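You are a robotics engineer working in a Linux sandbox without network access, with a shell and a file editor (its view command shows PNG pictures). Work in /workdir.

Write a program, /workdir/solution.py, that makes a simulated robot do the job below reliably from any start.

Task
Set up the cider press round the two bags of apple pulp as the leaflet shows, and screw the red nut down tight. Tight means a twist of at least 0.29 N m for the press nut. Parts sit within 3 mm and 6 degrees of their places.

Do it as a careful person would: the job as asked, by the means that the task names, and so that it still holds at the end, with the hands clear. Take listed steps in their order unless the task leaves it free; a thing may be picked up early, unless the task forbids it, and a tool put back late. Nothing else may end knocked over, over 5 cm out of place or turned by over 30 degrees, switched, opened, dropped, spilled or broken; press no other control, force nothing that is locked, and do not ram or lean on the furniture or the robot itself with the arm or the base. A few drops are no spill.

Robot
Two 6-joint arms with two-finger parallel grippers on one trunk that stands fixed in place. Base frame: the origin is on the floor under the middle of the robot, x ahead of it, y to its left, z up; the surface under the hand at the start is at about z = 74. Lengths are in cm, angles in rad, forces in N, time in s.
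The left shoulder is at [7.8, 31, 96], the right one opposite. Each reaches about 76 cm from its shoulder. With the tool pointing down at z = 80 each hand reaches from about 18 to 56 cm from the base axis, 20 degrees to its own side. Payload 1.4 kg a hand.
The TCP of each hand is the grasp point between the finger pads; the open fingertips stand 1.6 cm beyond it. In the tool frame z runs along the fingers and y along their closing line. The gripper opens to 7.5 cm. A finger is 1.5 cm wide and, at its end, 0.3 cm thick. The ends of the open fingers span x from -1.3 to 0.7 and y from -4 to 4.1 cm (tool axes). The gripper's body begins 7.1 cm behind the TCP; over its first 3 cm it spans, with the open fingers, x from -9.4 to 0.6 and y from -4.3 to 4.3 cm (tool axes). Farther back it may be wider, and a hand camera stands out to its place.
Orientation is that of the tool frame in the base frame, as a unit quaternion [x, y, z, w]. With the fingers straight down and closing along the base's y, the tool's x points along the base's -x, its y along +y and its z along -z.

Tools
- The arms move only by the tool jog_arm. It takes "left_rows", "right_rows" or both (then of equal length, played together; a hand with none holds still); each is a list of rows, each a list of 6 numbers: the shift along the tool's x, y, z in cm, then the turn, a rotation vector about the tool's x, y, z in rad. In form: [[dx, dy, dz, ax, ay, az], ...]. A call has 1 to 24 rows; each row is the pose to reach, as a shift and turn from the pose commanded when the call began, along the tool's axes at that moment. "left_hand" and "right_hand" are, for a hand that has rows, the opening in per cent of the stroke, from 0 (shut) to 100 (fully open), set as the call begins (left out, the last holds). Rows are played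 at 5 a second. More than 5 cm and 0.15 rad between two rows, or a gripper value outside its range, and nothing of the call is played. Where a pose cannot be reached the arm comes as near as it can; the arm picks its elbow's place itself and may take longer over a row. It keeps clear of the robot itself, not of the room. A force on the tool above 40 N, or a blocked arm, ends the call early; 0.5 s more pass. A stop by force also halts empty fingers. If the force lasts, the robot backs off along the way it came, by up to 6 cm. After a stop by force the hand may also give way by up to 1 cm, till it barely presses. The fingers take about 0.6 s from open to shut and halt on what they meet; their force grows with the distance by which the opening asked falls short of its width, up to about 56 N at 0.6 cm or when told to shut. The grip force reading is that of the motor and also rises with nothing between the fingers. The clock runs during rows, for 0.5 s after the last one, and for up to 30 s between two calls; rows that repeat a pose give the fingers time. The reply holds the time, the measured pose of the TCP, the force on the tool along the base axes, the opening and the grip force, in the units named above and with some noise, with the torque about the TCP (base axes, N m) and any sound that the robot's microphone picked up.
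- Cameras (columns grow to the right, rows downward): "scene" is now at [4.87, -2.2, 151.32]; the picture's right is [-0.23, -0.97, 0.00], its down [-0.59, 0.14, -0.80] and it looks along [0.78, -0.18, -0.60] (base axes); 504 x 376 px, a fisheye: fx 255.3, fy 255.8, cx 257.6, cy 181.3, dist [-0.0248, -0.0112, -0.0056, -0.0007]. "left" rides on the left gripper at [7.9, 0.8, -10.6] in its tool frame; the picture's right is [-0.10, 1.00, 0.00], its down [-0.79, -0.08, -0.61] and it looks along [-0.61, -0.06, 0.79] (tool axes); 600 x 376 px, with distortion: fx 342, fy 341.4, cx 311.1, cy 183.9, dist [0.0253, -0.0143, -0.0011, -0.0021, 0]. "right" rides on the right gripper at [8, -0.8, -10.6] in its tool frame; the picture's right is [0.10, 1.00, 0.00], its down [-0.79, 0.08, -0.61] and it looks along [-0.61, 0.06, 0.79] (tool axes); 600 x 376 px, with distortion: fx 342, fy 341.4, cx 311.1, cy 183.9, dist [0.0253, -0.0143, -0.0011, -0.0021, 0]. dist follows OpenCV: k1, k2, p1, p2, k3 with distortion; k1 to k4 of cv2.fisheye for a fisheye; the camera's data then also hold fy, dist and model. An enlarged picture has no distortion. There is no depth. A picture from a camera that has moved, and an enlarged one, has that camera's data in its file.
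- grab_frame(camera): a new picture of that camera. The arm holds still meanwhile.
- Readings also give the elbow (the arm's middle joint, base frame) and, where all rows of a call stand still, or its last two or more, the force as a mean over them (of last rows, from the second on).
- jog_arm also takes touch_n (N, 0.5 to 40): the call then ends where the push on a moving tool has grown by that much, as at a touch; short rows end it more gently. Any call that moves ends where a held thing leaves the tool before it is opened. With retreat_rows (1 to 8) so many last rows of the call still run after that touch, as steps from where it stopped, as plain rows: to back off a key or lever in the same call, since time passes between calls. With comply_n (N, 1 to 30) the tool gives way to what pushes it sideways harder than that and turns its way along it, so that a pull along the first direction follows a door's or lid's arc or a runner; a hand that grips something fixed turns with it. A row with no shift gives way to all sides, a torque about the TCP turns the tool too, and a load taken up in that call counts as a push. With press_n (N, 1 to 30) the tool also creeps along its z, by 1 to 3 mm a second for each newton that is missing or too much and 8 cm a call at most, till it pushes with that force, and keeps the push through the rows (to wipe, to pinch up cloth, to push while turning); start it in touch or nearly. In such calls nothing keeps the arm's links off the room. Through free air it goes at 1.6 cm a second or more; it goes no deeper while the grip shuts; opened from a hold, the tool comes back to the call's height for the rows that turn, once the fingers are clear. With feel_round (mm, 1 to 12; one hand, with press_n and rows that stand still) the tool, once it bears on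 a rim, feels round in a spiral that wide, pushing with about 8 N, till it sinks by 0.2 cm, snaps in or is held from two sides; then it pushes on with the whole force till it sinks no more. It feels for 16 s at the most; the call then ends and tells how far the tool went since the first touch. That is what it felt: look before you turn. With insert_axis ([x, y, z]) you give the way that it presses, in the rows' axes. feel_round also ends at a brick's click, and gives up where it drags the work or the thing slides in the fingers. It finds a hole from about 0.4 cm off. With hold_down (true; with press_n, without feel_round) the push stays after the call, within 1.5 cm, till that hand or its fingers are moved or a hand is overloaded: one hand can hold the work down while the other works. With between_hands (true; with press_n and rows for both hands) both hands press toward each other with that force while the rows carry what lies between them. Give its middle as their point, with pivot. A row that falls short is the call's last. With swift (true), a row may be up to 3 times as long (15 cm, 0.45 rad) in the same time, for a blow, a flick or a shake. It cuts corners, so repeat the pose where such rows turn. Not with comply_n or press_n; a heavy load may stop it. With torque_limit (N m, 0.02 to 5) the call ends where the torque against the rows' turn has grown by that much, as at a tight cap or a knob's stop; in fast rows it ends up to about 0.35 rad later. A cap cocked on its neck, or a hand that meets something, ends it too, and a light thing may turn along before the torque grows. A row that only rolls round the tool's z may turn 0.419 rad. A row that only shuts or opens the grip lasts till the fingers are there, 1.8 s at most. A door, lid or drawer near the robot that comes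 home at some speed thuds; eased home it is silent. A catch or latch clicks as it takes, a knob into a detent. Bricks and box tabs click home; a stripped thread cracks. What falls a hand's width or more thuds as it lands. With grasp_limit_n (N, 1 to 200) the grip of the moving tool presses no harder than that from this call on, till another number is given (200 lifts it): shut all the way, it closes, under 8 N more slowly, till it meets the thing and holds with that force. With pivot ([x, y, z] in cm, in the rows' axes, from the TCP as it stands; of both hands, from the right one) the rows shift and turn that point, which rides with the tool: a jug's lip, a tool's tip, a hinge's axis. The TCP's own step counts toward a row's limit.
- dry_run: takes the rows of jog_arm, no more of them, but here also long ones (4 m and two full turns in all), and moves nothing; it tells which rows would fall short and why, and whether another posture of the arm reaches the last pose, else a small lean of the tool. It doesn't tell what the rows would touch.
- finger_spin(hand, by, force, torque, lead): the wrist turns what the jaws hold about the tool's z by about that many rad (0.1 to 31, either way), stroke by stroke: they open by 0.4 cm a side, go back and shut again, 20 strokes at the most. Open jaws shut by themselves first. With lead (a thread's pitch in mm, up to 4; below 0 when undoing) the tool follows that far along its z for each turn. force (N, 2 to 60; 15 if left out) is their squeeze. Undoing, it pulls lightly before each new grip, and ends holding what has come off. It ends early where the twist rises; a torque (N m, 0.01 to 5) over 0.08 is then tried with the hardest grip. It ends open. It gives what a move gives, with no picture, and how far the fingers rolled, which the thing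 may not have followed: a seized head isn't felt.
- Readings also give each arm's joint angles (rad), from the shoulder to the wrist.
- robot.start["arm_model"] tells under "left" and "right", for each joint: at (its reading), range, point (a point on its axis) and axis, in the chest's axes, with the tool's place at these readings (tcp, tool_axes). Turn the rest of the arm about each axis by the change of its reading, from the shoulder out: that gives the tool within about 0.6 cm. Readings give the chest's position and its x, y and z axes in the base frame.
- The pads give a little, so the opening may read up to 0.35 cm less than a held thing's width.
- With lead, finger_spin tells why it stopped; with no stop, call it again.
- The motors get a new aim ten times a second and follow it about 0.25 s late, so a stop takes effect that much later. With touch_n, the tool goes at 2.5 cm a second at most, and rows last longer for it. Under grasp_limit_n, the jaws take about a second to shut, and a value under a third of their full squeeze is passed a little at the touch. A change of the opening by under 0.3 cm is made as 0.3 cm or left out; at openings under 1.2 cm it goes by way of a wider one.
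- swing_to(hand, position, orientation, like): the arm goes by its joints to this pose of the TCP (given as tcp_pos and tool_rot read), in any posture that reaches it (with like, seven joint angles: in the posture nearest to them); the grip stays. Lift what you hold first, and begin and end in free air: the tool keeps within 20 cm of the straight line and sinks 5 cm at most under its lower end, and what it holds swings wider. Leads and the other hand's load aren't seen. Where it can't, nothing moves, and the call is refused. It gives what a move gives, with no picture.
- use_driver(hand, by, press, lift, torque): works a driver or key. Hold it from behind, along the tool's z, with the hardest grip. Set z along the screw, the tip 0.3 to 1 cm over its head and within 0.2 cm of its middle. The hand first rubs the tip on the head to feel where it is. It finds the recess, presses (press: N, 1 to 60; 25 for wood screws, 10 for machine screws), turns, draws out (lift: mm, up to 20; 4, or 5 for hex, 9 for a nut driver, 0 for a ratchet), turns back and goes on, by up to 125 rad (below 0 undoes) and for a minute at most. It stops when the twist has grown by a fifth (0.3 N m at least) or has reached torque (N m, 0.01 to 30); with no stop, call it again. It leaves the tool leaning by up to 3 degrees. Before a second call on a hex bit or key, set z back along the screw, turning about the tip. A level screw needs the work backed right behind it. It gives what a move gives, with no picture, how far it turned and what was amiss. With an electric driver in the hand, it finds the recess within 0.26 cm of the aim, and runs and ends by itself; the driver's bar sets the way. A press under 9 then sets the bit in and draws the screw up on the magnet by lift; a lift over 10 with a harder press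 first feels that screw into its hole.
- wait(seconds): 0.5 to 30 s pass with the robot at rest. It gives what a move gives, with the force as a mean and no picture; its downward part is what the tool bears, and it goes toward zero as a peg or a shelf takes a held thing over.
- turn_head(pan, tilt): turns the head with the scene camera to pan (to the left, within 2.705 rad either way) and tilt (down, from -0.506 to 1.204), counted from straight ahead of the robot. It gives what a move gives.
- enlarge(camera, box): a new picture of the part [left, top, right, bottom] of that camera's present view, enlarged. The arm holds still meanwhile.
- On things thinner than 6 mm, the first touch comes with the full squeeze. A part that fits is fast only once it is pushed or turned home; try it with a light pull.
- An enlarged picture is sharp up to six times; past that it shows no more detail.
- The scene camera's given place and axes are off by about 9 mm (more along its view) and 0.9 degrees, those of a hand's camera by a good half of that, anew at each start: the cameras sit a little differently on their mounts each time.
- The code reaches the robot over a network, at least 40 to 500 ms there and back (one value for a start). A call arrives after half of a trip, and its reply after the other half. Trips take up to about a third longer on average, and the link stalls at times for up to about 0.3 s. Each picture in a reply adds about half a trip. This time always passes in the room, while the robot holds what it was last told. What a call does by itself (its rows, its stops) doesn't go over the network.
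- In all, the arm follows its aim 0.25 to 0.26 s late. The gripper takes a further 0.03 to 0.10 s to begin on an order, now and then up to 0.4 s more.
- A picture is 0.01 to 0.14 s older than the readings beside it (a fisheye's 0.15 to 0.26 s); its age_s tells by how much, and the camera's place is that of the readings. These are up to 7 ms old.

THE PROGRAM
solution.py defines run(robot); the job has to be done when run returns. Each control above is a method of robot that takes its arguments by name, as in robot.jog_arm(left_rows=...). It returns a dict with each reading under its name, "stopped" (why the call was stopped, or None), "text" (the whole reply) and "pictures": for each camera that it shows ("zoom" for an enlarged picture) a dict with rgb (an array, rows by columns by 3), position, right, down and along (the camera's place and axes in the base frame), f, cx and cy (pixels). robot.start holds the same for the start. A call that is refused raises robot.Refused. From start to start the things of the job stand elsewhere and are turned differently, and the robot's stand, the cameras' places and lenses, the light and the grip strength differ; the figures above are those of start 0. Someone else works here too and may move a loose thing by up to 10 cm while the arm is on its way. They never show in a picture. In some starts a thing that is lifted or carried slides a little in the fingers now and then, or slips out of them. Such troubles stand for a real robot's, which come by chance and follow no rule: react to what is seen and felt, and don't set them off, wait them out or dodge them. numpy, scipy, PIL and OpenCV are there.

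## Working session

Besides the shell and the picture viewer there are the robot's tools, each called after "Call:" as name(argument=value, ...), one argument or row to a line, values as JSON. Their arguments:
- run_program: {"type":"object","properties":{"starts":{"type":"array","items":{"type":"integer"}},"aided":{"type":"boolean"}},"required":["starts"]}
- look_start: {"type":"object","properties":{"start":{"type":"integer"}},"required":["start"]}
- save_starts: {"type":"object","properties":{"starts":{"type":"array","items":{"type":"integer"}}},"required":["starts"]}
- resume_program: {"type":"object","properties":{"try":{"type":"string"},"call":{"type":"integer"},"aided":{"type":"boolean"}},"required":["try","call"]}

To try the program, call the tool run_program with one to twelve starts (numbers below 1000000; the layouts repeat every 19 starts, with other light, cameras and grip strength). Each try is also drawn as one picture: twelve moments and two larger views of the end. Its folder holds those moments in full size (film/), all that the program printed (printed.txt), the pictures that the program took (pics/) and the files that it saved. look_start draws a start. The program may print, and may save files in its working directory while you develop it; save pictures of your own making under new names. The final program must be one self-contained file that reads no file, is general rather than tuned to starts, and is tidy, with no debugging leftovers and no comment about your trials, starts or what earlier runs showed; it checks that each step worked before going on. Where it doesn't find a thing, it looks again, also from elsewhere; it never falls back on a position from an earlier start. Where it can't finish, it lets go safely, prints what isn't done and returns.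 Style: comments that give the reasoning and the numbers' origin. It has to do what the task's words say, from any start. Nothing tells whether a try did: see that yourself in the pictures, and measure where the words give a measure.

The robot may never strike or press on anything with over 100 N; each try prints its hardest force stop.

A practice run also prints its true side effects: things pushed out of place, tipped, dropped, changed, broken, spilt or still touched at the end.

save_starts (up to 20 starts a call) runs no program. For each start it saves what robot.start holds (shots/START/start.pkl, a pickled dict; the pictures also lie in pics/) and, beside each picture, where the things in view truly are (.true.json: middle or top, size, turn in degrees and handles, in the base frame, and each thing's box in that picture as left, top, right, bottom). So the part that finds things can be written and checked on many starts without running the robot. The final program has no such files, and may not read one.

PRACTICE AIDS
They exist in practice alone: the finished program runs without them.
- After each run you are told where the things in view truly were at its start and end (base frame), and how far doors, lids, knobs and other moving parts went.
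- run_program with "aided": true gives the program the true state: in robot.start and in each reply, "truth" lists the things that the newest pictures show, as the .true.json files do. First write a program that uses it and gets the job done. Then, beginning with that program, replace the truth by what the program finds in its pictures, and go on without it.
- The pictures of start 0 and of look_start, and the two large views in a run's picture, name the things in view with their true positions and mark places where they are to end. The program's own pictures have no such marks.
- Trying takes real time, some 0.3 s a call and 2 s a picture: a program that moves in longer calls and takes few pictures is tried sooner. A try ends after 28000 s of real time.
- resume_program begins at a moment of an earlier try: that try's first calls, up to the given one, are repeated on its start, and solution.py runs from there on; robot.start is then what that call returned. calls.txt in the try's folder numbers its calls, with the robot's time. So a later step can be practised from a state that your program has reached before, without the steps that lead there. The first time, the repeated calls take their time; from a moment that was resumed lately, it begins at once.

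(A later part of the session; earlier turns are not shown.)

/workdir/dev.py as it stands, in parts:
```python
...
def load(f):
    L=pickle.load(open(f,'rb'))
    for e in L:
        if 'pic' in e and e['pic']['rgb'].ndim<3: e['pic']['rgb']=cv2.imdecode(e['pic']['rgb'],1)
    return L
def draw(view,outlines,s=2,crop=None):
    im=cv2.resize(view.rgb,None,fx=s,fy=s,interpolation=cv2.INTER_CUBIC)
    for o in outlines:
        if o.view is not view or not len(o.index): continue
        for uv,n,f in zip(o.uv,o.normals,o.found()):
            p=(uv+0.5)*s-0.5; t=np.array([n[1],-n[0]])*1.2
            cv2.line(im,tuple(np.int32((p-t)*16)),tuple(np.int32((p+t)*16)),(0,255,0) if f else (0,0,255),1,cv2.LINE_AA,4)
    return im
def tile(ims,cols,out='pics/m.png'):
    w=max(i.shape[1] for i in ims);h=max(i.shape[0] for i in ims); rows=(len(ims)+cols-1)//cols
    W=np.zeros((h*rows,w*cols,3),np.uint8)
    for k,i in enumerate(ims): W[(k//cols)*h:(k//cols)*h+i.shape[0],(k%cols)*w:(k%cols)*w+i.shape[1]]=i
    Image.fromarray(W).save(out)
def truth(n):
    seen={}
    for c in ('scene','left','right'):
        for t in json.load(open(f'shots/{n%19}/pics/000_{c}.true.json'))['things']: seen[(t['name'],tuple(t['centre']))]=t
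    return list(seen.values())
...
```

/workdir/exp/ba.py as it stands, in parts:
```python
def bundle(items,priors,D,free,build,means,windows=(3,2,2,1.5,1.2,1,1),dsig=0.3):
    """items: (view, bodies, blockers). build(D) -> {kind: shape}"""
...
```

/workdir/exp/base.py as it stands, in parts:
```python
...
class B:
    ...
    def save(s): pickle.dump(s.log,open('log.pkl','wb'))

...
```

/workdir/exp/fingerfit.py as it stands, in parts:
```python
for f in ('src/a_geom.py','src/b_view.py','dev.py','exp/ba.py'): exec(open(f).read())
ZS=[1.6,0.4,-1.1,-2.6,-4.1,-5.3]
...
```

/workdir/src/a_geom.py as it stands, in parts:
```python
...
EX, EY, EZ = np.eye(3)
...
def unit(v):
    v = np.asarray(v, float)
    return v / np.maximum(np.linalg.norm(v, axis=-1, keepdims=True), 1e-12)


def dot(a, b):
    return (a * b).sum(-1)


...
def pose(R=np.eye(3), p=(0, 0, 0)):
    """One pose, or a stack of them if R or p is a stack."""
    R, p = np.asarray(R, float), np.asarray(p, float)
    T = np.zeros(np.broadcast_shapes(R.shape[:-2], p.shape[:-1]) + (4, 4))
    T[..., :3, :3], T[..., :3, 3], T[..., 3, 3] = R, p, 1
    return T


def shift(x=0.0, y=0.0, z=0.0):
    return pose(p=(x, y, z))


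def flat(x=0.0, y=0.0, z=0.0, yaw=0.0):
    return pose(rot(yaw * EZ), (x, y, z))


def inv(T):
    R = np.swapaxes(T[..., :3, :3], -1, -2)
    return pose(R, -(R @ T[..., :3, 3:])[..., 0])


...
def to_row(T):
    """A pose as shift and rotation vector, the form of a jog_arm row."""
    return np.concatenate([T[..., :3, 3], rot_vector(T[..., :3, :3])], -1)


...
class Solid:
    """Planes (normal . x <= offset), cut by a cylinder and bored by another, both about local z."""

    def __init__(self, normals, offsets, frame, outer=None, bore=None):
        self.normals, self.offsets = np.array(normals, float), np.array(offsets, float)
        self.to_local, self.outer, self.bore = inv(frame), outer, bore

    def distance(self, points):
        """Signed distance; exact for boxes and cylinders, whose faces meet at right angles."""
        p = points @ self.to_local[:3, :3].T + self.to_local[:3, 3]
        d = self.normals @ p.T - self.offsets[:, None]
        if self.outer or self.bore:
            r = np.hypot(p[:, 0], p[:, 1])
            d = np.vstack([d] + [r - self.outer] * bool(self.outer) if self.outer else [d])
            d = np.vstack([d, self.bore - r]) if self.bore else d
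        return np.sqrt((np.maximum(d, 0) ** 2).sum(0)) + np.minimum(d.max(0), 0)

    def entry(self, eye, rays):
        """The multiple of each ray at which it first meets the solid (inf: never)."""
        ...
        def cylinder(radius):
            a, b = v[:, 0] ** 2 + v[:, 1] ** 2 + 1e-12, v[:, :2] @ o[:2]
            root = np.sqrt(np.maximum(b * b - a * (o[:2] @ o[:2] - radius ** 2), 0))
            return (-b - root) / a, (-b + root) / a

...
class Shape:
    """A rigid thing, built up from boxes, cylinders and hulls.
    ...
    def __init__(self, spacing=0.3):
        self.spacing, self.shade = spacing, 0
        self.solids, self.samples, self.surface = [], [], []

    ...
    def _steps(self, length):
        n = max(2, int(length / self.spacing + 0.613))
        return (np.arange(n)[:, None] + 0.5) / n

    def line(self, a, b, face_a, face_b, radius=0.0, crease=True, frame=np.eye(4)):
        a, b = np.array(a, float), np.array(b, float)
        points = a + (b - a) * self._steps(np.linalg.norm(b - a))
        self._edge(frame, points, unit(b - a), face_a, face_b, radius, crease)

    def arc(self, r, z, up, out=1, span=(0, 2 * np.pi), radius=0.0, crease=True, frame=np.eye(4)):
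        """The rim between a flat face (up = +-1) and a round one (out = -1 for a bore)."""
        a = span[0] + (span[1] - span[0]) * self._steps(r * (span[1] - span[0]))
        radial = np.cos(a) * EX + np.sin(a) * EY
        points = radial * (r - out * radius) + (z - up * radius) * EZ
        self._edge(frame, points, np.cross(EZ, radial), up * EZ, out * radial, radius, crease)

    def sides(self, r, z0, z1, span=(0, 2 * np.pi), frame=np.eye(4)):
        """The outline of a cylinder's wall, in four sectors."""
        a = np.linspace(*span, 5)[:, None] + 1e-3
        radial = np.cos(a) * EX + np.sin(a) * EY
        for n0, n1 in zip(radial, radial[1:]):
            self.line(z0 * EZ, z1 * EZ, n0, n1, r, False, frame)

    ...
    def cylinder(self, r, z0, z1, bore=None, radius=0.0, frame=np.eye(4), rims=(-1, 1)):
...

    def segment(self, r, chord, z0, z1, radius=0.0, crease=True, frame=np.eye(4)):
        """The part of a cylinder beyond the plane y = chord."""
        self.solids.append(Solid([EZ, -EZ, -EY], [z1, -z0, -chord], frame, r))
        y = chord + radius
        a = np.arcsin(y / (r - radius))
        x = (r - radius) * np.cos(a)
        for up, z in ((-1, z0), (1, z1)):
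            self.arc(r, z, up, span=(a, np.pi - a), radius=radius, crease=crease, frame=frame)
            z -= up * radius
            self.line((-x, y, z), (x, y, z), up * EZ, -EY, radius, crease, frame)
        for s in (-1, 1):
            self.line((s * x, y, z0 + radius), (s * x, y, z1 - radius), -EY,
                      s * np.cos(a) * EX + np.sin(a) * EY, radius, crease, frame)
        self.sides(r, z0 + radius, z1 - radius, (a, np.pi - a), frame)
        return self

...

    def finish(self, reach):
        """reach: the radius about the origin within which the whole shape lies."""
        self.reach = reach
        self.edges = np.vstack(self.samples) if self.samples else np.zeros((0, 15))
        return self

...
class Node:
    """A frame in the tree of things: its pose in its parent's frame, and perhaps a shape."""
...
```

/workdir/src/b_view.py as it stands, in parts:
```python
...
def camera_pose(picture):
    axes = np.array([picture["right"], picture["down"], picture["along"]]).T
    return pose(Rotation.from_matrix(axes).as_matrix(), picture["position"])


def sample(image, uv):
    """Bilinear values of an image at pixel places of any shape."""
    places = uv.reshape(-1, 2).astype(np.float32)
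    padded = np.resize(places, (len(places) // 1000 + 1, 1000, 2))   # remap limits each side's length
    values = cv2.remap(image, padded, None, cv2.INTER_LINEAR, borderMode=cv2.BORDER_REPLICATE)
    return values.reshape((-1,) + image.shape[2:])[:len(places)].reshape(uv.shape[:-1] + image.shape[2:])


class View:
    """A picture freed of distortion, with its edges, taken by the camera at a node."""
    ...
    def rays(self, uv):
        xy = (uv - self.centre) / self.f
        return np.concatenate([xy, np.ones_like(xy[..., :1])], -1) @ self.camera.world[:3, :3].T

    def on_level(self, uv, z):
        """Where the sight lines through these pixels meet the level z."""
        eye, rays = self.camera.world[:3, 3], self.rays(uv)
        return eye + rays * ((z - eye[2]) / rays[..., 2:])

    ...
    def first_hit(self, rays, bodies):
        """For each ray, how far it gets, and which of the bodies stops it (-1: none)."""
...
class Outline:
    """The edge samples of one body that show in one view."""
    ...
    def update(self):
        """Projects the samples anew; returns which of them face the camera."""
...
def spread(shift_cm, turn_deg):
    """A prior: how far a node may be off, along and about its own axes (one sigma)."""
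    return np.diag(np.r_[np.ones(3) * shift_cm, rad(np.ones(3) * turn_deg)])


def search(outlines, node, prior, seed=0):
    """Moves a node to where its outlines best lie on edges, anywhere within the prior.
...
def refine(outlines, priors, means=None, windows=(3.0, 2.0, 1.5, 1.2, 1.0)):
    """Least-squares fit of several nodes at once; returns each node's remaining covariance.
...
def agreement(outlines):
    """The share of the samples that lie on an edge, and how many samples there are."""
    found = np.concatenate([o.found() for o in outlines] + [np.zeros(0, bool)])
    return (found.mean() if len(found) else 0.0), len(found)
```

```bash
cd /workdir; python - <<'E'
s=open('src/a_geom.py').read()
s=s.replace('''    def __init__(self, normals, offsets, frame, outer=None, bore=None):
        self.normals, self.offsets = np.array(normals, float), np.array(offsets, float)
        self.to_local, self.outer, self.bore = inv(frame), outer, bore

    def distance(self, points):
        """Signed distance; exact for boxes and cylinders, whose faces meet at right angles."""
        p = points @ self.to_local[:3, :3].T + self.to_local[:3, 3]
        d = self.normals @ p.T - self.offsets[:, None]
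        if self.outer or self.bore:
            r = np.hypot(p[:, 0], p[:, 1])
            d = np.vstack([d] + [r - self.outer] * bool(self.outer) if self.outer else [d])
            d = np.vstack([d, self.bore - r]) if self.bore else d
        return''','''    def __init__(self, normals, offsets, frame, outer=None, bore=None):
        self.normals, self.offsets = np.array(normals, float), np.array(offsets, float)
        self.to_local, self.outer, self.bore = inv(frame), outer, bore

    def distance(self, points):
        """Signed distance; exact for boxes and cylinders, too small off the corners of a hull."""
        p = points @ self.to_local[:3, :3].T + self.to_local[:3, 3]
        d = self.normals @ p.T - self.offsets[:, None]
        if len(d) > 6:
            return d.max(0)
        if self.outer:
            d = np.vstack([d, np.hypot(p[:, 0], p[:, 1]) - self.outer])
        if self.bore:
            d = np.vstack([d, self.bore - np.hypot(p[:, 0], p[:, 1])])
        return''')
a=s.index('    def segment('); b=s.index('    def finish(')
s=s[:a]+'''    def half_disc(self, r, chord, z0, z1, frame=np.eye(4)):
        """The part of a cylinder beyond the plane y = chord."""
        self.solids.append(Solid([EZ, -EZ, -EY], [z1, -z0, -chord], frame, r))
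        a = np.arcsin(chord / r)
        x = r * np.cos(a)
        for s, z in ((-1, z0), (1, z1)):
            self.arc(r, z, s, span=(a, np.pi - a), frame=frame)
            self.line((-x, chord, z), (x, chord, z), s * EZ, -EY, frame=frame)
            self.line((s * x, chord, z0), (s * x, chord, z1), -EY, (s * x / r, chord / r, 0), frame=frame)
        self.sides(r, z0, z1, (a, np.pi - a), frame)
        return self

    def hull(self, corners):
        planes = np.unique(ConvexHull(np.reshape(corners, (-1, 3))).equations.round(3), axis=0)
        self.solids.append(Solid(planes[:, :3], -planes[:, 3], np.eye(4)))
        return self

    def loft(self, rings, creases=(), levels=None):
        """The edges of a skin over rings of corners, which follow each other along z.

        creases: the corners whose edges show as lines; levels: the rings that make edges.
        """
        rings = np.array(rings, float)
        turned = np.roll(rings, -1, axis=1)
        faces = unit(np.cross(turned[1:] - rings[:-1], rings[1:] - turned[:-1]))
        faces *= np.sign(dot(faces, rings[:-1] - rings[:-1].mean(1, keepdims=True)).sum())
        cap = np.ones_like(faces[:1]) * EZ * np.sign(rings[-1, 0, 2] - rings[0, 0, 2])
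        capped = np.concatenate([-cap, faces, cap])
        for i, j in np.ndindex(rings.shape[:2]):
            if i < len(faces):
                self.line(rings[i, j], rings[i + 1, j], faces[i, j - 1], faces[i, j], crease=j in creases)
            if levels is None or i in levels:
                self.line(rings[i, j], turned[i, j], capped[i, j], capped[i + 1, j], crease=False)
        return self

'''+s[b:]
s=s.replace("n = max(2, int(length / self.spacing + 0.613))","n = max(1, int(length / self.spacing + 0.613))")
open('src/a_geom.py','w').write(s)
E
cat > exp/bagfit.py <<'E'
for f in ('src/a_geom.py','src/b_view.py','dev.py','exp/ba.py'): exec(open(f).read())
import exp_old
E
rm exp/bagfit.py; cat > /tmp/v.py <<'E'
for f in ('src/a_geom.py','src/b_view.py','dev.py'): exec(open(f).read())
ims=[]
for n in (19,23,27,29,31,33):
    L=load(f'runs/009_start{n}/log.pkl')
    ims+=[cv2.resize(e['pic']['rgb'][90:414,90:414],None,fx=1.2,fy=1.2) for e in L[11:13]]
hs=[]
for n in (19,27,29,31,33,36):
    hs+=[cv2.resize(e['pic']['rgb'][:330,100:500],None,fx=.97,fy=.97) for e in load(f'runs/009_start{n}/log.pkl')[14:15]]
tile(ims[:10]+hs[:5],5)
E
python /tmp/v.py
```

```text
(no output)
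```

View /workdir/pics/m.png

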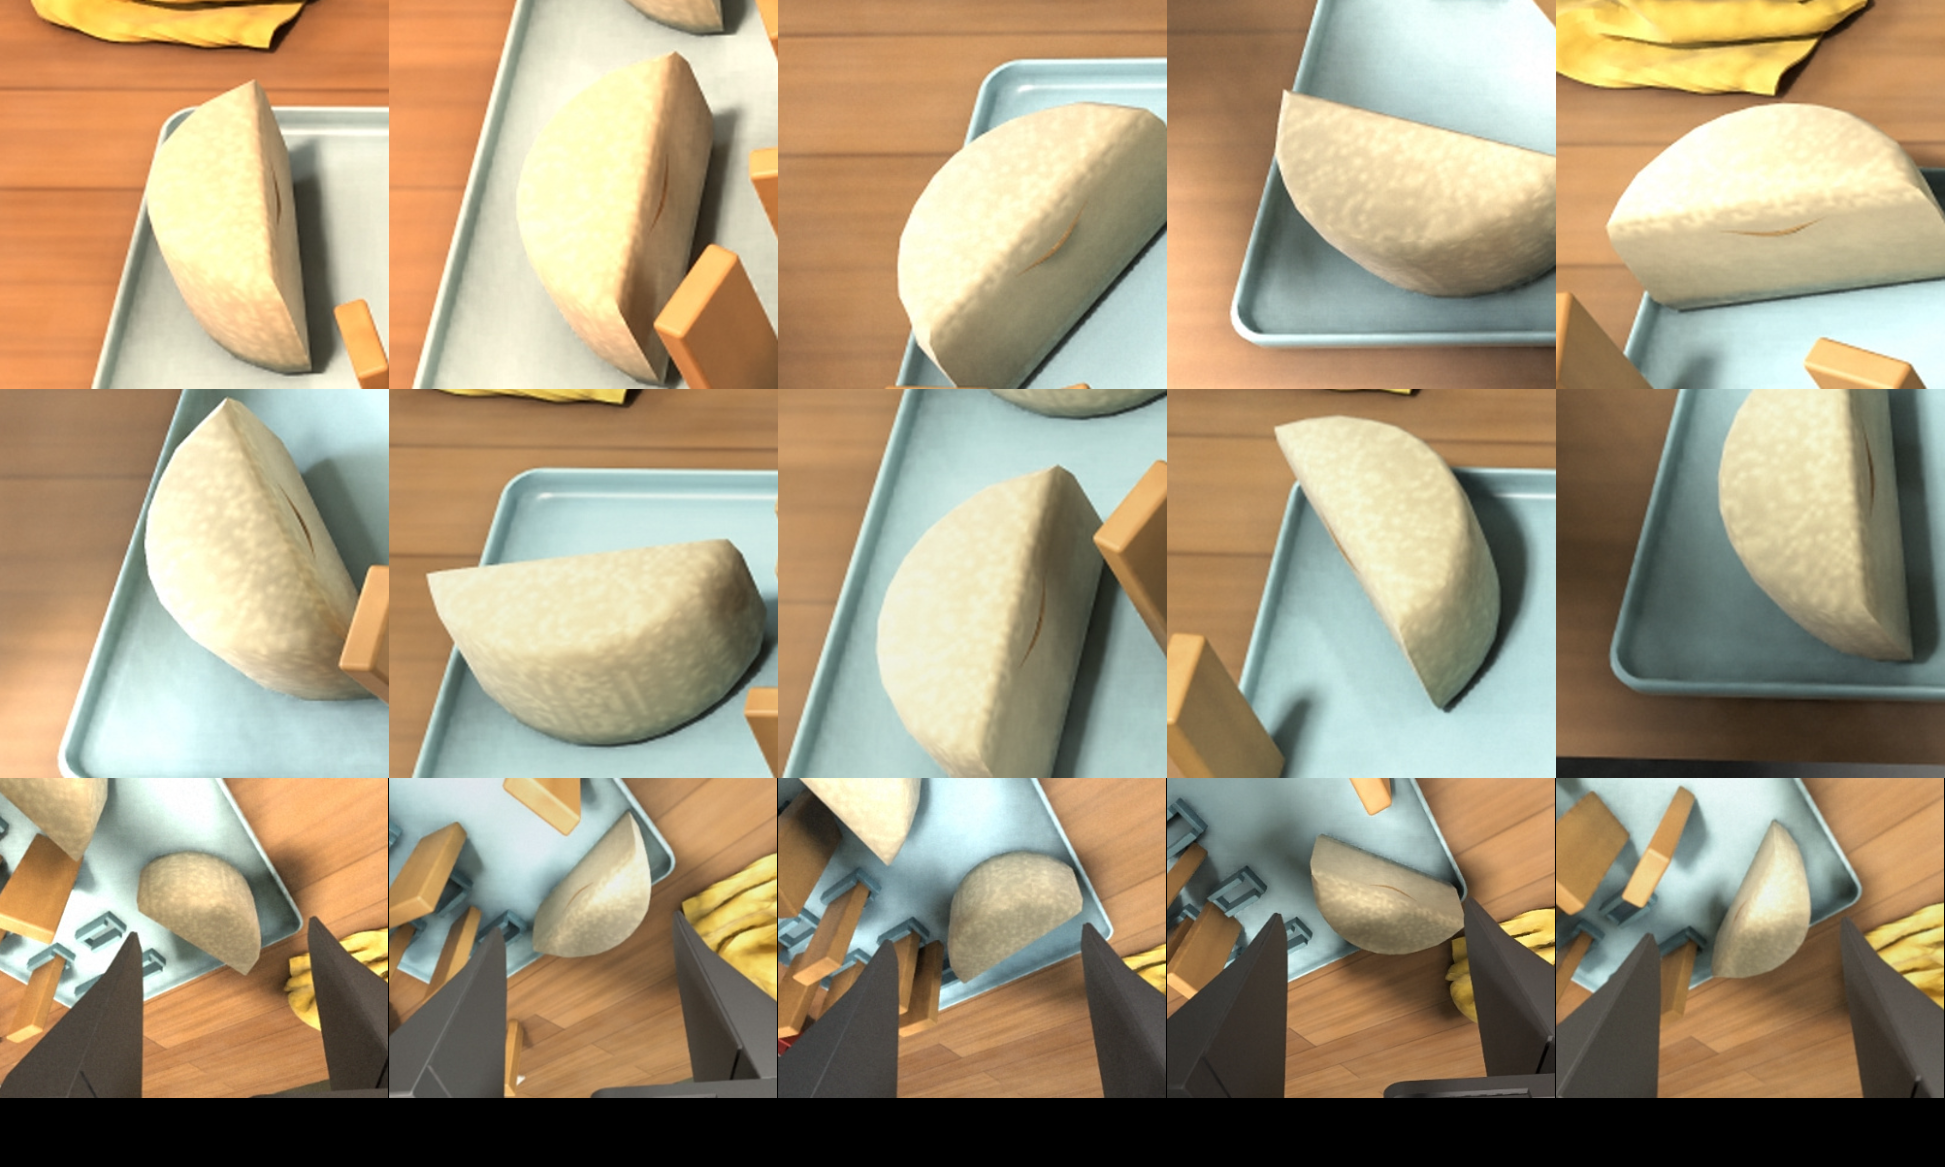

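```bash
cd /workdir; cat > src/c_parts.py <<'E'


# --------------------------------------------------------------------------
# The parts of the press. Their sizes are fitted to enlarged pictures of them;
# each part's origin is the middle of its box, with z up as it sits in the press.
# --------------------------------------------------------------------------

TABLE = 74.0            # the table's top
TRAY = TABLE + 0.4      # the floor of the trays
PAN_FLOOR = 3.0         # heights in the pan's frame: origin on the table under the spindle,
SLOT_TOP = 4.82         # y towards the tab
SPINDLE_TOP = 19.7
SLOT_RING = 7.12        # the middle of the slots, from the spindle


def pan_shape():
    s = Shape(0.4)
    s.cylinder(11.2, 0, PAN_FLOOR - 0.02, rims=()).cylinder(11.23, PAN_FLOOR, 5.09, bore=10.89, rims=())
    s.arc(11.23, 5.09, 1)
    s.arc(10.89, 5.09, 1, -1)
    s.shade = 1
    for k in range(10):
        frame = flat(yaw=rad(36 * k))
        for y in (SLOT_RING - 0.8, SLOT_RING + 0.8):
            s.box((-1.7, y - 0.13, PAN_FLOOR), (1.7, y + 0.13, SLOT_TOP), frame=frame, edges=None)
            for side in (-1, 1):    # blur makes a bright wall look a little thicker than it is
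                s.line((-1.7, y + side * 0.17, SLOT_TOP), (1.7, y + side * 0.17, SLOT_TOP),
                       EZ, side * EY, frame=frame)
        s.box((-0.35, 6.83, PAN_FLOOR), (0.35, 8.16, SLOT_TOP), frame=flat(yaw=rad(36 * k + 18)), edges="top")
    s.shade = 0
    s.cylinder(0.7, PAN_FLOOR, SPINDLE_TOP - 0.4, rims=(-1,))
    s.cylinder(0.56, SPINDLE_TOP - 0.4, SPINDLE_TOP, rims=(1,))
    s.box((-2.22, 11.1, 4.5), (2.22, 13.05, 4.9), edges="top")
    s.cylinder(0.65, 11.2, 13.0, frame=pose(rot(np.pi / 2 * EX), (0, 0, 3.94)), rims=(1,))
    return s.finish(21)


def bag_shape(profile=((0, 5.7), (0.8, 5.8), (5.5, 5.8), (6.2, 5.5), (6.5, 4.9)), chord=1.0):
    """Round, with a softened rim (height, radius), and cut flat 1 cm from its axis."""
    rings = []
    for z, r in profile:
        a = np.linspace(np.arcsin(chord / r), np.pi - np.arcsin(chord / r), 13)
        rings.append(np.c_[r * np.cos(a), r * np.sin(a) - 3.4, np.full(13, z - 3.25)])
    return Shape(0.4).loft(rings).hull(rings).finish(7.5)


def hoop_shape():
    s = Shape(0.4)
    s.cylinder(8.45, 0.6, 0.9, bore=6.89, rims=(1,)).cylinder(8.45, -0.9, 0.9, bore=8.1, rims=())
    s.arc(8.45, -0.9, -1)
    return s.finish(8.6)


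def board_shape():
    s = Shape().half_disc(6.26, 0.9, -0.75, 0.75, frame=shift(y=-3.55))
    return s.box((-0.81, -1.7, 0.75), (0.81, 1.72, 2.55), 0.08).finish(7)


def nut_shape():
    s = Shape(0.2).cylinder(1.66, -1.38, 1.38, bore=0.755)
    for side in (-1, 1):
        s.cylinder(0.545, 1.6, 4.95, radius=0.2, frame=pose(rot(side * np.pi / 2 * EY), 0.52 * EZ), rims=(1,))
    return s.finish(5.2)


def box_shape(size, radius=0.0, bore=None):
    half = np.array(size) / 2
    return Shape().box(-half, half, radius, bore).finish(np.linalg.norm(half))


def lying(turn, height):
    return pose(rot(rad(turn)), height * EZ)


class Kind:
    """What is known of one sort of part.

    rests: the ways it can lie, each with the angle after which it looks the same again.
    colour: which test of `colours` its pixels pass.
    """

    def __init__(self, name, count, shape, colour, rests):
        self.name, self.count, self.shape, self.colour, self.rests = name, count, shape, colour, rests
        self.points = surface_points(shape)


def surface_points(shape, spacing=0.45):
    """Points on a shape's edges, about evenly spread: they stand for it in clearance tests."""
    E = shape.edges
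    points = E[:, :3] + unit(E[:, 6:9] + E[:, 9:12]) * E[:, 12:13]
    return points[np.unique(np.rint(points / spacing), axis=0, return_index=True)[1]]


NO_TURN = (0, 0, 0)
PAN = Kind("pan", 1, pan_shape(), "red", [(np.eye(4), 360)])
BAG = Kind("bag", 2, bag_shape(), "pale", [(lying(NO_TURN, 3.25), 360), (lying((90, 0, 0), 2.4), 180)])
STAVE = Kind("stave", 10, box_shape((3.45, 1.2, 9.0), 0.15), "wood",
             [(lying(NO_TURN, 4.5), 180), (lying((90, 0, 0), 0.6), 180), (lying((0, 90, 0), 1.725), 180)])
HOOP = Kind("hoop", 1, hoop_shape(), "grey", [(lying(NO_TURN, 0.9), 1)])
BOARD = Kind("half board", 2, board_shape(), "pale", [(lying(NO_TURN, 0.75), 360)])
BLOCK = Kind("block", 2, box_shape((2.4, 8.57, 3.0), 0.08), "wood",
             [(lying(NO_TURN, 1.5), 180), (lying((0, 90, 0), 1.2), 180)])
CROSS = Kind("drilled block", 1, box_shape((10.4, 4.04, 2.15), bore=0.785), "pale",
             [(lying(NO_TURN, 1.075), 180), (lying((90, 0, 0), 2.02), 180)])
WASHER = Kind("washer", 1, Shape(0.2).cylinder(1.98, -0.465, 0.465, bore=0.78).finish(2.1), "grey",
              [(lying(NO_TURN, 0.465), 1)])
NUT = Kind("nut", 1, nut_shape(), "red", [(lying(NO_TURN, 1.38), 180)])
KINDS = (PAN, HOOP, BAG, BOARD, CROSS, BLOCK, STAVE, NUT, WASHER)
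E
cat > src/d_survey.py <<'E'


# --------------------------------------------------------------------------
# Finding the things on the table
# --------------------------------------------------------------------------

def fisheye_box(picture, low, high):
    """The box in a fisheye picture whose enlargement shows these tangents of the viewing angles."""
    ab = np.dstack(np.meshgrid(*np.linspace(low, high, 5).T))
    r = np.maximum(np.linalg.norm(ab, axis=-1, keepdims=True), 1e-9)
    bent = np.arctan(r) * np.polyval(np.r_[picture["dist"][::-1], 1], np.arctan(r) ** 2)
    uv = ab * bent / r * [picture["f"], picture["fy"]] + [picture["cx"], picture["cy"]]
    box = [uv[:, 0, 0].max(), uv[0, :, 1].max(), uv[:, -1, 0].min(), uv[-1, :, 1].min()]
    return np.clip(np.rint(box), 0, picture["rgb"].shape[1::-1] * 2).astype(int).tolist()


def stitch(tiles, low, high, f=1120.0):
    """One picture from several enlargements; they share their axes, so each is only scaled and shifted."""
    size = tuple(np.rint(f * np.subtract(high, low)).astype(int))
    centre = -f * np.array(low)
    total = np.zeros(size[::-1] + (4,), np.float32)
    for tile in tiles:
        scale = f / tile["f"]
        M = np.c_[scale * np.eye(2), centre - scale * np.array([tile["cx"], tile["cy"]])]
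        # Weights that fade towards each tile's border leave no seams.
        fade = np.outer(*(np.minimum(np.arange(n) + 1, n - np.arange(n)) for n in tile["rgb"].shape[:2]))
        weight = cv2.warpAffine(fade.astype(np.float32), M, size)[..., None] + 1e-6
        rgb = cv2.warpAffine(tile["rgb"], M, size, flags=cv2.INTER_CUBIC, borderMode=cv2.BORDER_REPLICATE)
        total += weight * np.dstack([rgb, np.ones_like(weight)])
    rgb = np.rint(total[..., :3] / total[..., 3:]).astype(np.uint8)
    return dict(tiles[0], rgb=rgb, f=f, fy=f, cx=centre[0], cy=centre[1])
E
cat >> dev.py <<'E'
RUNS={n:f'runs/009_start{n}/log.pkl' for n in (19,22,23,26,27,28,29,31,33,34,36)}; RUNS.update({n:f'runs/014_start{n}/log.pkl' for n in (32,35,37)})
def pano(n):
    L=load(RUNS[n]); return stitch([e['pic'] for e in L[1:9]],(-0.81,-0.41),(0.81,0.43)),L
def true_nodes(n):
    K={'press pan':(PAN,shift(0,-0.2,-9.8)),'oak stave':(STAVE,shift()),'pulp bag':(BAG,shift()),'half board':(BOARD,shift(z=-0.95)),'press block':(BLOCK,shift()),'basket hoop':(HOOP,shift())}
    return [Node(flat(*t['centre'],rad(t['yaw']))@K[t['name']][1],None,K[t['name']][0].shape,K[t['name']][0]) for t in truth(n) if t['tilt']<1]
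def meas(r,h): return pose(Rotation.from_quat(r[h+'_tool_rot']).as_matrix(),r[h+'_tcp_pos'])
E
cat > exp/bagfit.py <<'E'
import glob
for f in sorted(glob.glob('src/*.py'))+['dev.py','exp/ba.py']: exec(open(f).read())
D=dict(r0=5.7,z1=0.8,r1=5.8,z2=5.5,r2=5.8,z3=6.2,r3=5.5,r4=4.9,h=6.5,c=1.0)
build=lambda D:{'bag':bag_shape(((0,D['r0']),(D['z1'],D['r1']),(D['z2'],D['r2']),(D['z3'],D['r3']),(D['h'],D['r4'])),D['c'])}
items=[];priors={};means={}
for n in (19,22,23,26,27,28,29,31,33,34,36):
    P,L=pano(n); cam=Node(camera_pose(P)); v=View(P,cam); B=true_nodes(n); m=cam.T.copy()
    if n==19: Image.fromarray(v.rgb[::2,::2]).save('pics/p.png')
    sure=[b for b in B if b.kind in(PAN,STAVE)]
    for pr in(spread(0.6,0.6),spread(0.2,0.2)): search([Outline(v,b,B) for b in sure],cam,pr)
    o=[Outline(v,b,B) for b in sure]; refine(o,{cam:spread(1,1)},{cam:m}); print(n,agreement(o),to_row(inv(m)@cam.T))
    bags=[b for b in B if b.kind is BAG]
    for b in bags: b.kind='bag'; b.T[2,3]=77.65; priors[b]=spread([0.03,0.03,0.01],[0.01,0.01,0.4]); means[b]=b.T.copy()
    items+=[(View(e['pic'],cam),bags,B) for e in L[11:13]]
outs=bundle(items,priors,D,list(D),build,means,(4,3,2,1.5,1.2,1,1),0.1)
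print(agreement(outs))
tile([draw(items[i][0],outs,1)[70:434,70:434] for i in range(10)],5)
E
python exp/bagfit.py
```

```text
19 (np.float64(0.7814885496183206), 2096) [ 0.834  0.423 -0.845  0.017 -0.009  0.   ]
22 (np.float64(0.870099196976854), 2117) [ 0.011  0.237  1.055  0.004  0.003 -0.001]
23 (np.float64(0.8578727357176034), 2153) [-0.734  0.01  -0.014  0.013 -0.     0.013]
26 (np.float64(0.8182656826568265), 2168) [-0.254  1.026  0.219  0.016 -0.007  0.017]
27 (np.float64(0.8411978221415608), 2204) [-1.007  0.04   1.204 -0.001 -0.004  0.007]
28 (np.float64(0.8230046948356807), 2130) [-1.201  0.71   1.253  0.017 -0.019  0.008]
29 (np.float64(0.8297258297258298), 2079) [-0.318 -0.402  2.079  0.024 -0.002 -0.002]
31 (np.float64(0.8589015151515151), 2112) [-0.828  0.632 -1.516 -0.009 -0.001 -0.014]
33 (np.float64(0.8419100602688919), 2157) [-0.202  0.27   0.536 -0.006  0.005  0.009]
34 (np.float64(0.8411354581673307), 2008) [-0.14  -0.248 -0.593 -0.019 -0.007 -0.012]
36 (np.float64(0.8946648426812586), 2193) [ 0.098  0.646 -0.852  0.     0.003  0.004]
r0=5.545(12) z1=1.023(55) r1=5.805(8) z2=5.453(39) r2=5.845(7) z3=6.330(12) r3=5.549(10) r4=4.900(100) h=6.331(15) c=1.082(7)
(np.float64(0.538021726700972), 3498)
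```

View /workdir/pics/m.png

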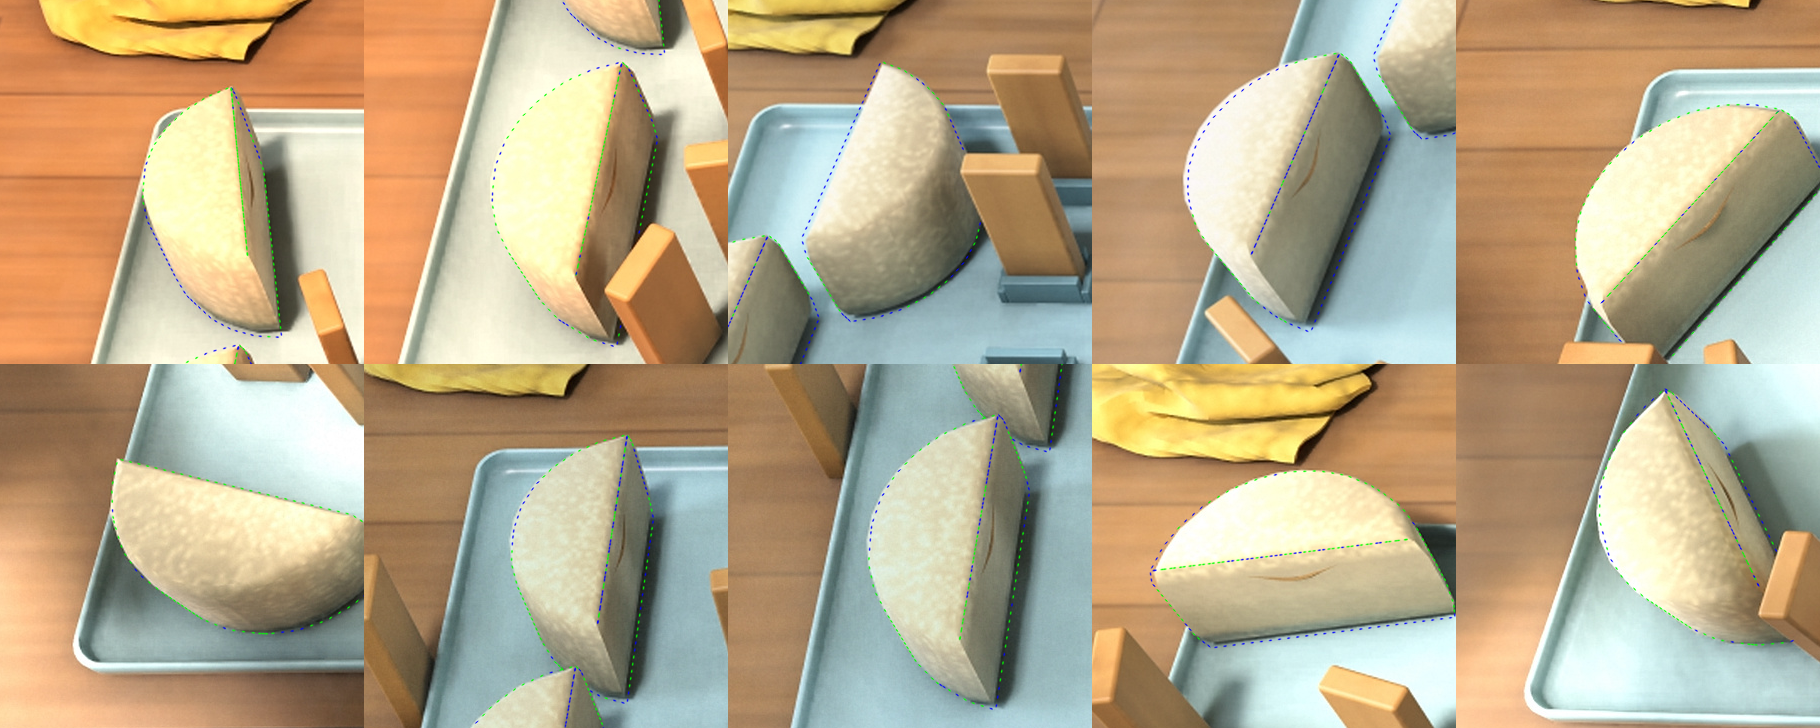

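```bash
cd /workdir; python - <<'E'
s=open('src/c_parts.py').read()
a=s.index('def bag_shape'); b=s.index('def hoop_shape')
s=s[:a]+'''def bag_shape(profile=((0, 5.5, 1.2), (1.0, 5.8, 1.0), (5.5, 5.8, 1.0), (6.5, 5.3, 1.2)), shade=0):
    """A round cushion that is cut flat; its profile: height, radius, the flat's distance from the axis."""
    rings = []
    for z, r, chord in profile:
        a = np.linspace(np.arcsin(chord / r), np.pi - np.arcsin(chord / r), 13)
        rings.append(np.c_[r * np.cos(a), r * np.sin(a) - 3.4, np.full(13, z - 3.25)])
    s = Shape(0.4)
    s.shade = shade
    return s.loft(rings).hull(rings).finish(7.5)


'''+s[b:]
open('src/c_parts.py','w').write(s)
s=open('exp/bagfit.py').read()
a=s.index('D=dict'); b=s.index('items=[]')
s=s[:a]+'''D=dict(z0=0,r0=5.4,c0=1.25,z1=1.0,r1=5.8,c1=1.03,z2=5.5,r2=5.8,c2=1.0,h=6.5,r3=5.35,c3=1.2)
build=lambda D:{'bag':bag_shape(((D['z0'],D['r0'],D['c0']),(D['z1'],D['r1'],D['c1']),(D['z2'],D['r2'],D['c2']),(D['h'],D['r3'],D['c3'])),1)}
'''+s[b:].replace("print(n,agreement(o),to_row(inv(m)@cam.T))","").replace("(4,3,2,1.5,1.2,1,1),0.1","(3,3,2,2,1.5,1.2,1,1),0.2")
open('exp/bagfit.py','w').write(s)
E
python exp/bagfit.py
```

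```text
z0=0.457(25) r0=5.541(16) c0=1.117(11) z1=1.413(54) r1=5.819(9) c1=0.998(15) z2=5.384(71) r2=5.835(9) c2=1.022(20) h=6.185(20) r3=5.695(12) c3=1.130(12)
(np.float64(0.656786941580756), 2328)
```

View /workdir/pics/m.png

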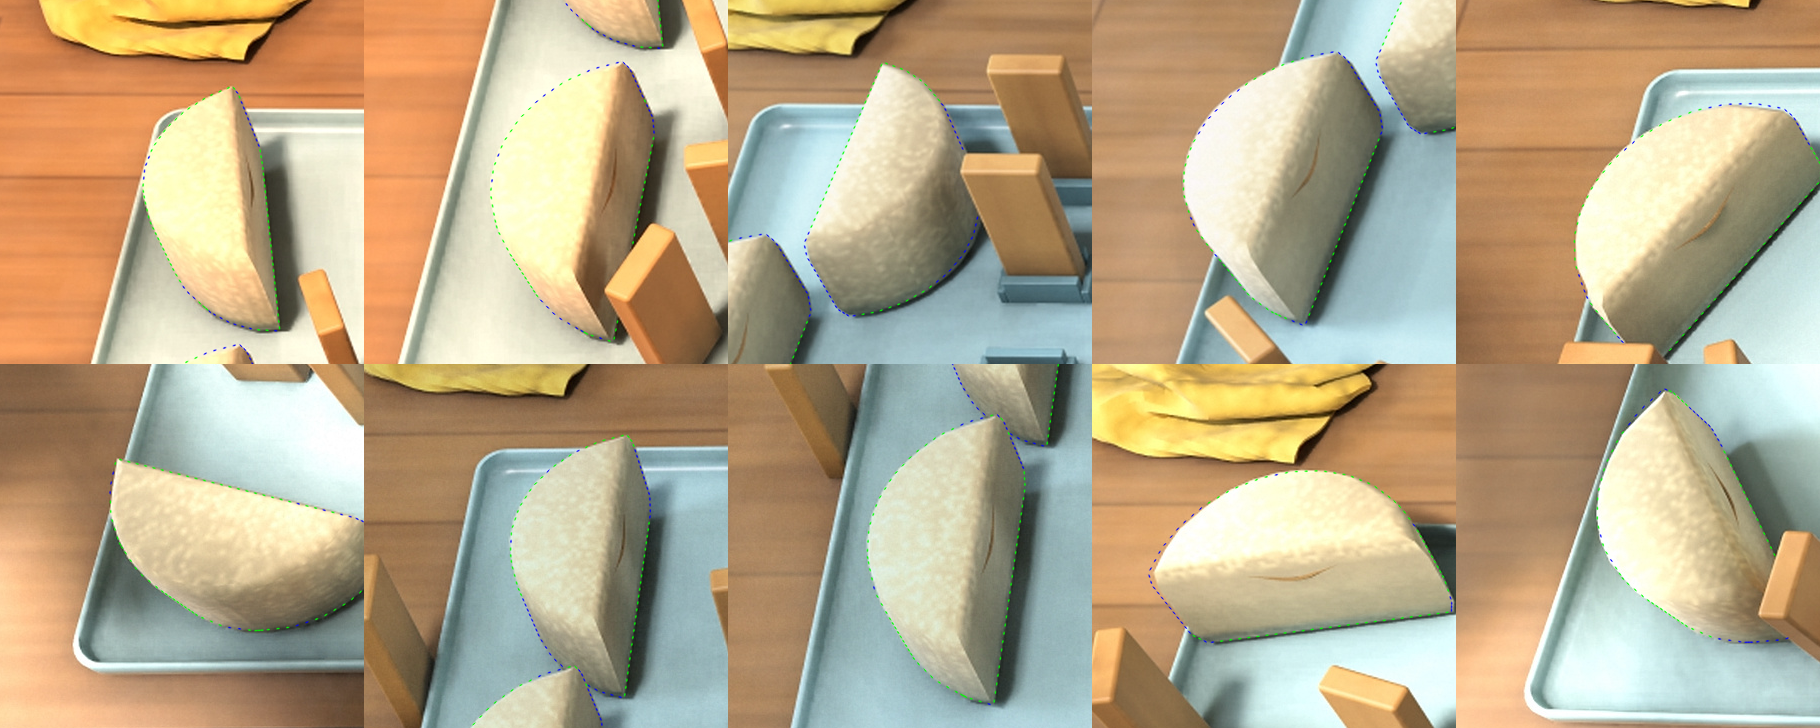

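```bash
cd /workdir; python - <<'E'
s=open('src/c_parts.py').read()
s=s.replace("for z, r, chord in profile:","for z, r, chord, k in profile:").replace("np.c_[r * np.cos(a), r * np.sin(a) - 3.4","np.c_[k * r * np.cos(a), r * np.sin(a) - 3.4").replace("((0, 5.5, 1.2), (1.0, 5.8, 1.0), (5.5, 5.8, 1.0), (6.5, 5.3, 1.2))","((0, 5.5, 1.2,1), (1.0, 5.8, 1.0,1), (5.5, 5.8, 1.0,1), (6.5, 5.3, 1.2,1))")
open('src/c_parts.py','w').write(s)
s=open('exp/bagfit.py').read()
a=s.index('D=dict'); b=s.index('items=[]')
s=s[:a]+'''D=dict(z0=0.3,r0=5.5,c0=1.15,k0=.97,z1=1.4,r1=5.8,c1=1.0,k1=.98,z2=4.8,r2=5.8,c2=1.0,k2=.98,z3=6.2,r3=5.65,c3=1.1,k3=.98)
build=lambda D:{'bag':bag_shape([[D[k+str(i)] for k in 'zrck'] for i in range(4)],SH)}
SH=int(sys.argv[1])
'''+s[b:]
open('exp/bagfit.py','w').write(s)
E
python exp/bagfit.py 1;python exp/bagfit.py 0
```

```text
z0=0.440(24) r0=5.526(25) c0=1.130(11) k0=0.992(5) z1=1.388(47) r1=5.847(13) c1=1.019(14) k1=0.986(3) z2=4.862(85) r2=5.900(13) c2=1.005(22) k2=0.968(4) z3=6.225(16) r3=5.716(10) c3=1.162(12) k3=0.975(2)
(np.float64(0.6763345943673813), 2379)
z0=0.465(20) r0=5.687(15) c0=1.117(10) k0=0.973(3) z1=1.493(40) r1=5.816(12) c1=0.969(10) k1=1.002(3) z2=5.103(52) r2=5.855(11) c2=0.955(13) k2=0.990(4) z3=6.208(15) r3=5.722(10) c3=1.112(11) k3=0.975(2)
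(np.float64(0.9032121724429417), 2366)
```

```bash
cd /workdir; python - <<'E'
s=open('src/c_parts.py').read()
a=s.index('def bag_shape'); b=s.index('def hoop_shape')
s=s[:a]+'''def bag_shape():
    """A round cushion, cut flat 1 cm from its axis and domed above and below."""
    rings = []
    for z, r, chord in ((0, 4.2, 2.2), (0.45, 5.62, 1.12), (1.45, 5.82, 1.0),
                        (5.0, 5.85, 0.98), (6.2, 5.7, 1.13), (6.5, 4.2, 2.2)):
        a = np.linspace(np.arcsin(chord / r), np.pi - np.arcsin(chord / r), 13)
        rings.append(np.c_[0.985 * r * np.cos(a), r * np.sin(a) - 3.4, np.full(13, z - 3.25)])
    return Shape(0.4).loft(rings[1:-1]).hull(rings).finish(7.5)


'''+s[b:]
open('src/c_parts.py','w').write(s)
E
cat > exp/colours.py <<'E'
import glob
for f in sorted(glob.glob('src/*.py'))+['dev.py']: exec(open(f).read())
R={}
for n in RUNS:
    P,L=pano(n); cam=Node(camera_pose(P)); v=View(P,cam); B=true_nodes(n); m=cam.T.copy()
    sure=[b for b in B if b.kind in(PAN,STAVE)]
    for pr in(spread(0.6,0.6),spread(0.2,0.2)): search([Outline(v,b,B) for b in sure],cam,pr)
    uv=np.dstack(np.meshgrid(np.arange(0,v.size[0],4.),np.arange(0,v.size[1],4.))).reshape(-1,2)
    for h in [b for b in B if b.kind is HOOP]:
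        B+=[Node(h.T@shift(0,3.4,-0.43),None,WASHER.shape,WASHER),Node(h.T@shift(0,-2.3,0.48),None,NUT.shape,NUT),Node(h.T@flat(-13.8,0.7,0.17,np.pi/2),None,CROSS.shape,CROSS)]
    _,who=v.first_hit(v.rays(uv),B); c=np.log(sample(v.smooth,uv)+8); c=np.c_[c[:,0]-c[:,1],c[:,1]-c[:,2],c[:,1]]
    g=v.on_level(uv,74); pan=[b for b in B if b.kind is PAN][0].T[:3,3]
    d=np.linalg.norm(g-pan,axis=1); ref=np.median(c[(who<0)&(d>13)&(d<17)&(np.abs(g[:,1]-pan[1])<10)&(g[:,0]>20)],0); 
    ref2=np.median(c[(who<0)&(g[:,0]>25)&(g[:,0]<75)&(np.abs(g[:,1])<40)&(c[:,0]>0.12)],0)
    print(n,ref,ref2)
    for i,b in enumerate(B):
        if (who==i).sum()>10: R.setdefault(b.kind.name,[]).append(np.median(c[who==i],0)-ref2)
    R.setdefault('tray',[]).append(np.median(c[(who<0)&(np.linalg.norm(g[:,:2]-B[[b.kind for b in B].index(BAG)].T[:2,3]+[5,5],axis=1)<8)],0)-ref2)
for k,a in R.items(): print(k,np.min(a,0),np.median(a,0),np.max(a,0))
E
python exp/colours.py
```

```text
19 [0.448 0.456 4.984] [0.431 0.455 4.847]
22 [0.26  0.289 4.844] [0.253 0.293 4.678]
23 [0.281 0.309 5.18 ] [0.308 0.369 5.023]
26 [0.276 0.322 4.777] [0.262 0.311 4.782]
27 [0.272 0.326 5.194] [0.287 0.372 5.075]
28 [0.284 0.352 4.859] [0.29  0.352 4.739]
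29 [0.28  0.356 4.857] [0.279 0.353 4.83 ]
31 [0.257 0.343 4.882] [0.274 0.381 4.823]
33 [0.297 0.338 5.04 ] [0.32  0.393 4.886]
34 [0.239 0.332 5.113] [0.261 0.37  4.998]
36 [0.312 0.392 4.9  ] [0.325 0.421 4.815]
32 [0.379 0.457 4.9  ] [0.359 0.457 4.811]
35 [0.266 0.326 5.03 ] [0.297 0.375 4.901]
37 [0.34  0.292 4.812] [0.328 0.38  4.836]
pan [-0.008 -0.227 -0.775] [ 0.604 -0.211 -0.678] [ 0.644 -0.078 -0.021]
stave [-0.15  -0.085 -0.58 ] [-0.022  0.07  -0.032] [0.118 0.232 0.309]
hoop [-0.328 -0.306 -0.043] [-0.305 -0.279  0.037] [-0.289 -0.25   0.25 ]
bag [-0.43  -0.315 -0.096] [-0.259 -0.179  0.55 ] [-0.2   -0.109  0.74 ]
half board [-0.308 -0.193  0.399] [-0.17  -0.052  0.503] [-0.121 -0.006  0.574]
block [-0.15   0.022  0.184] [-0.014  0.114  0.277] [0.012 0.14  0.384]
washer [-0.334 -0.377 -0.497] [-0.294 -0.36  -0.394] [-0.277 -0.337 -0.283]
nut [ 0.424 -0.284 -0.716] [ 0.614 -0.222 -0.617] [ 0.668 -0.201 -0.467]
drilled block [-0.306 -0.199  0.445] [-0.186 -0.048  0.533] [-0.116  0.002  0.62 ]
tray [-0.436 -0.377  0.434] [-0.417 -0.362  0.532] [-0.326 -0.329  0.696]
```

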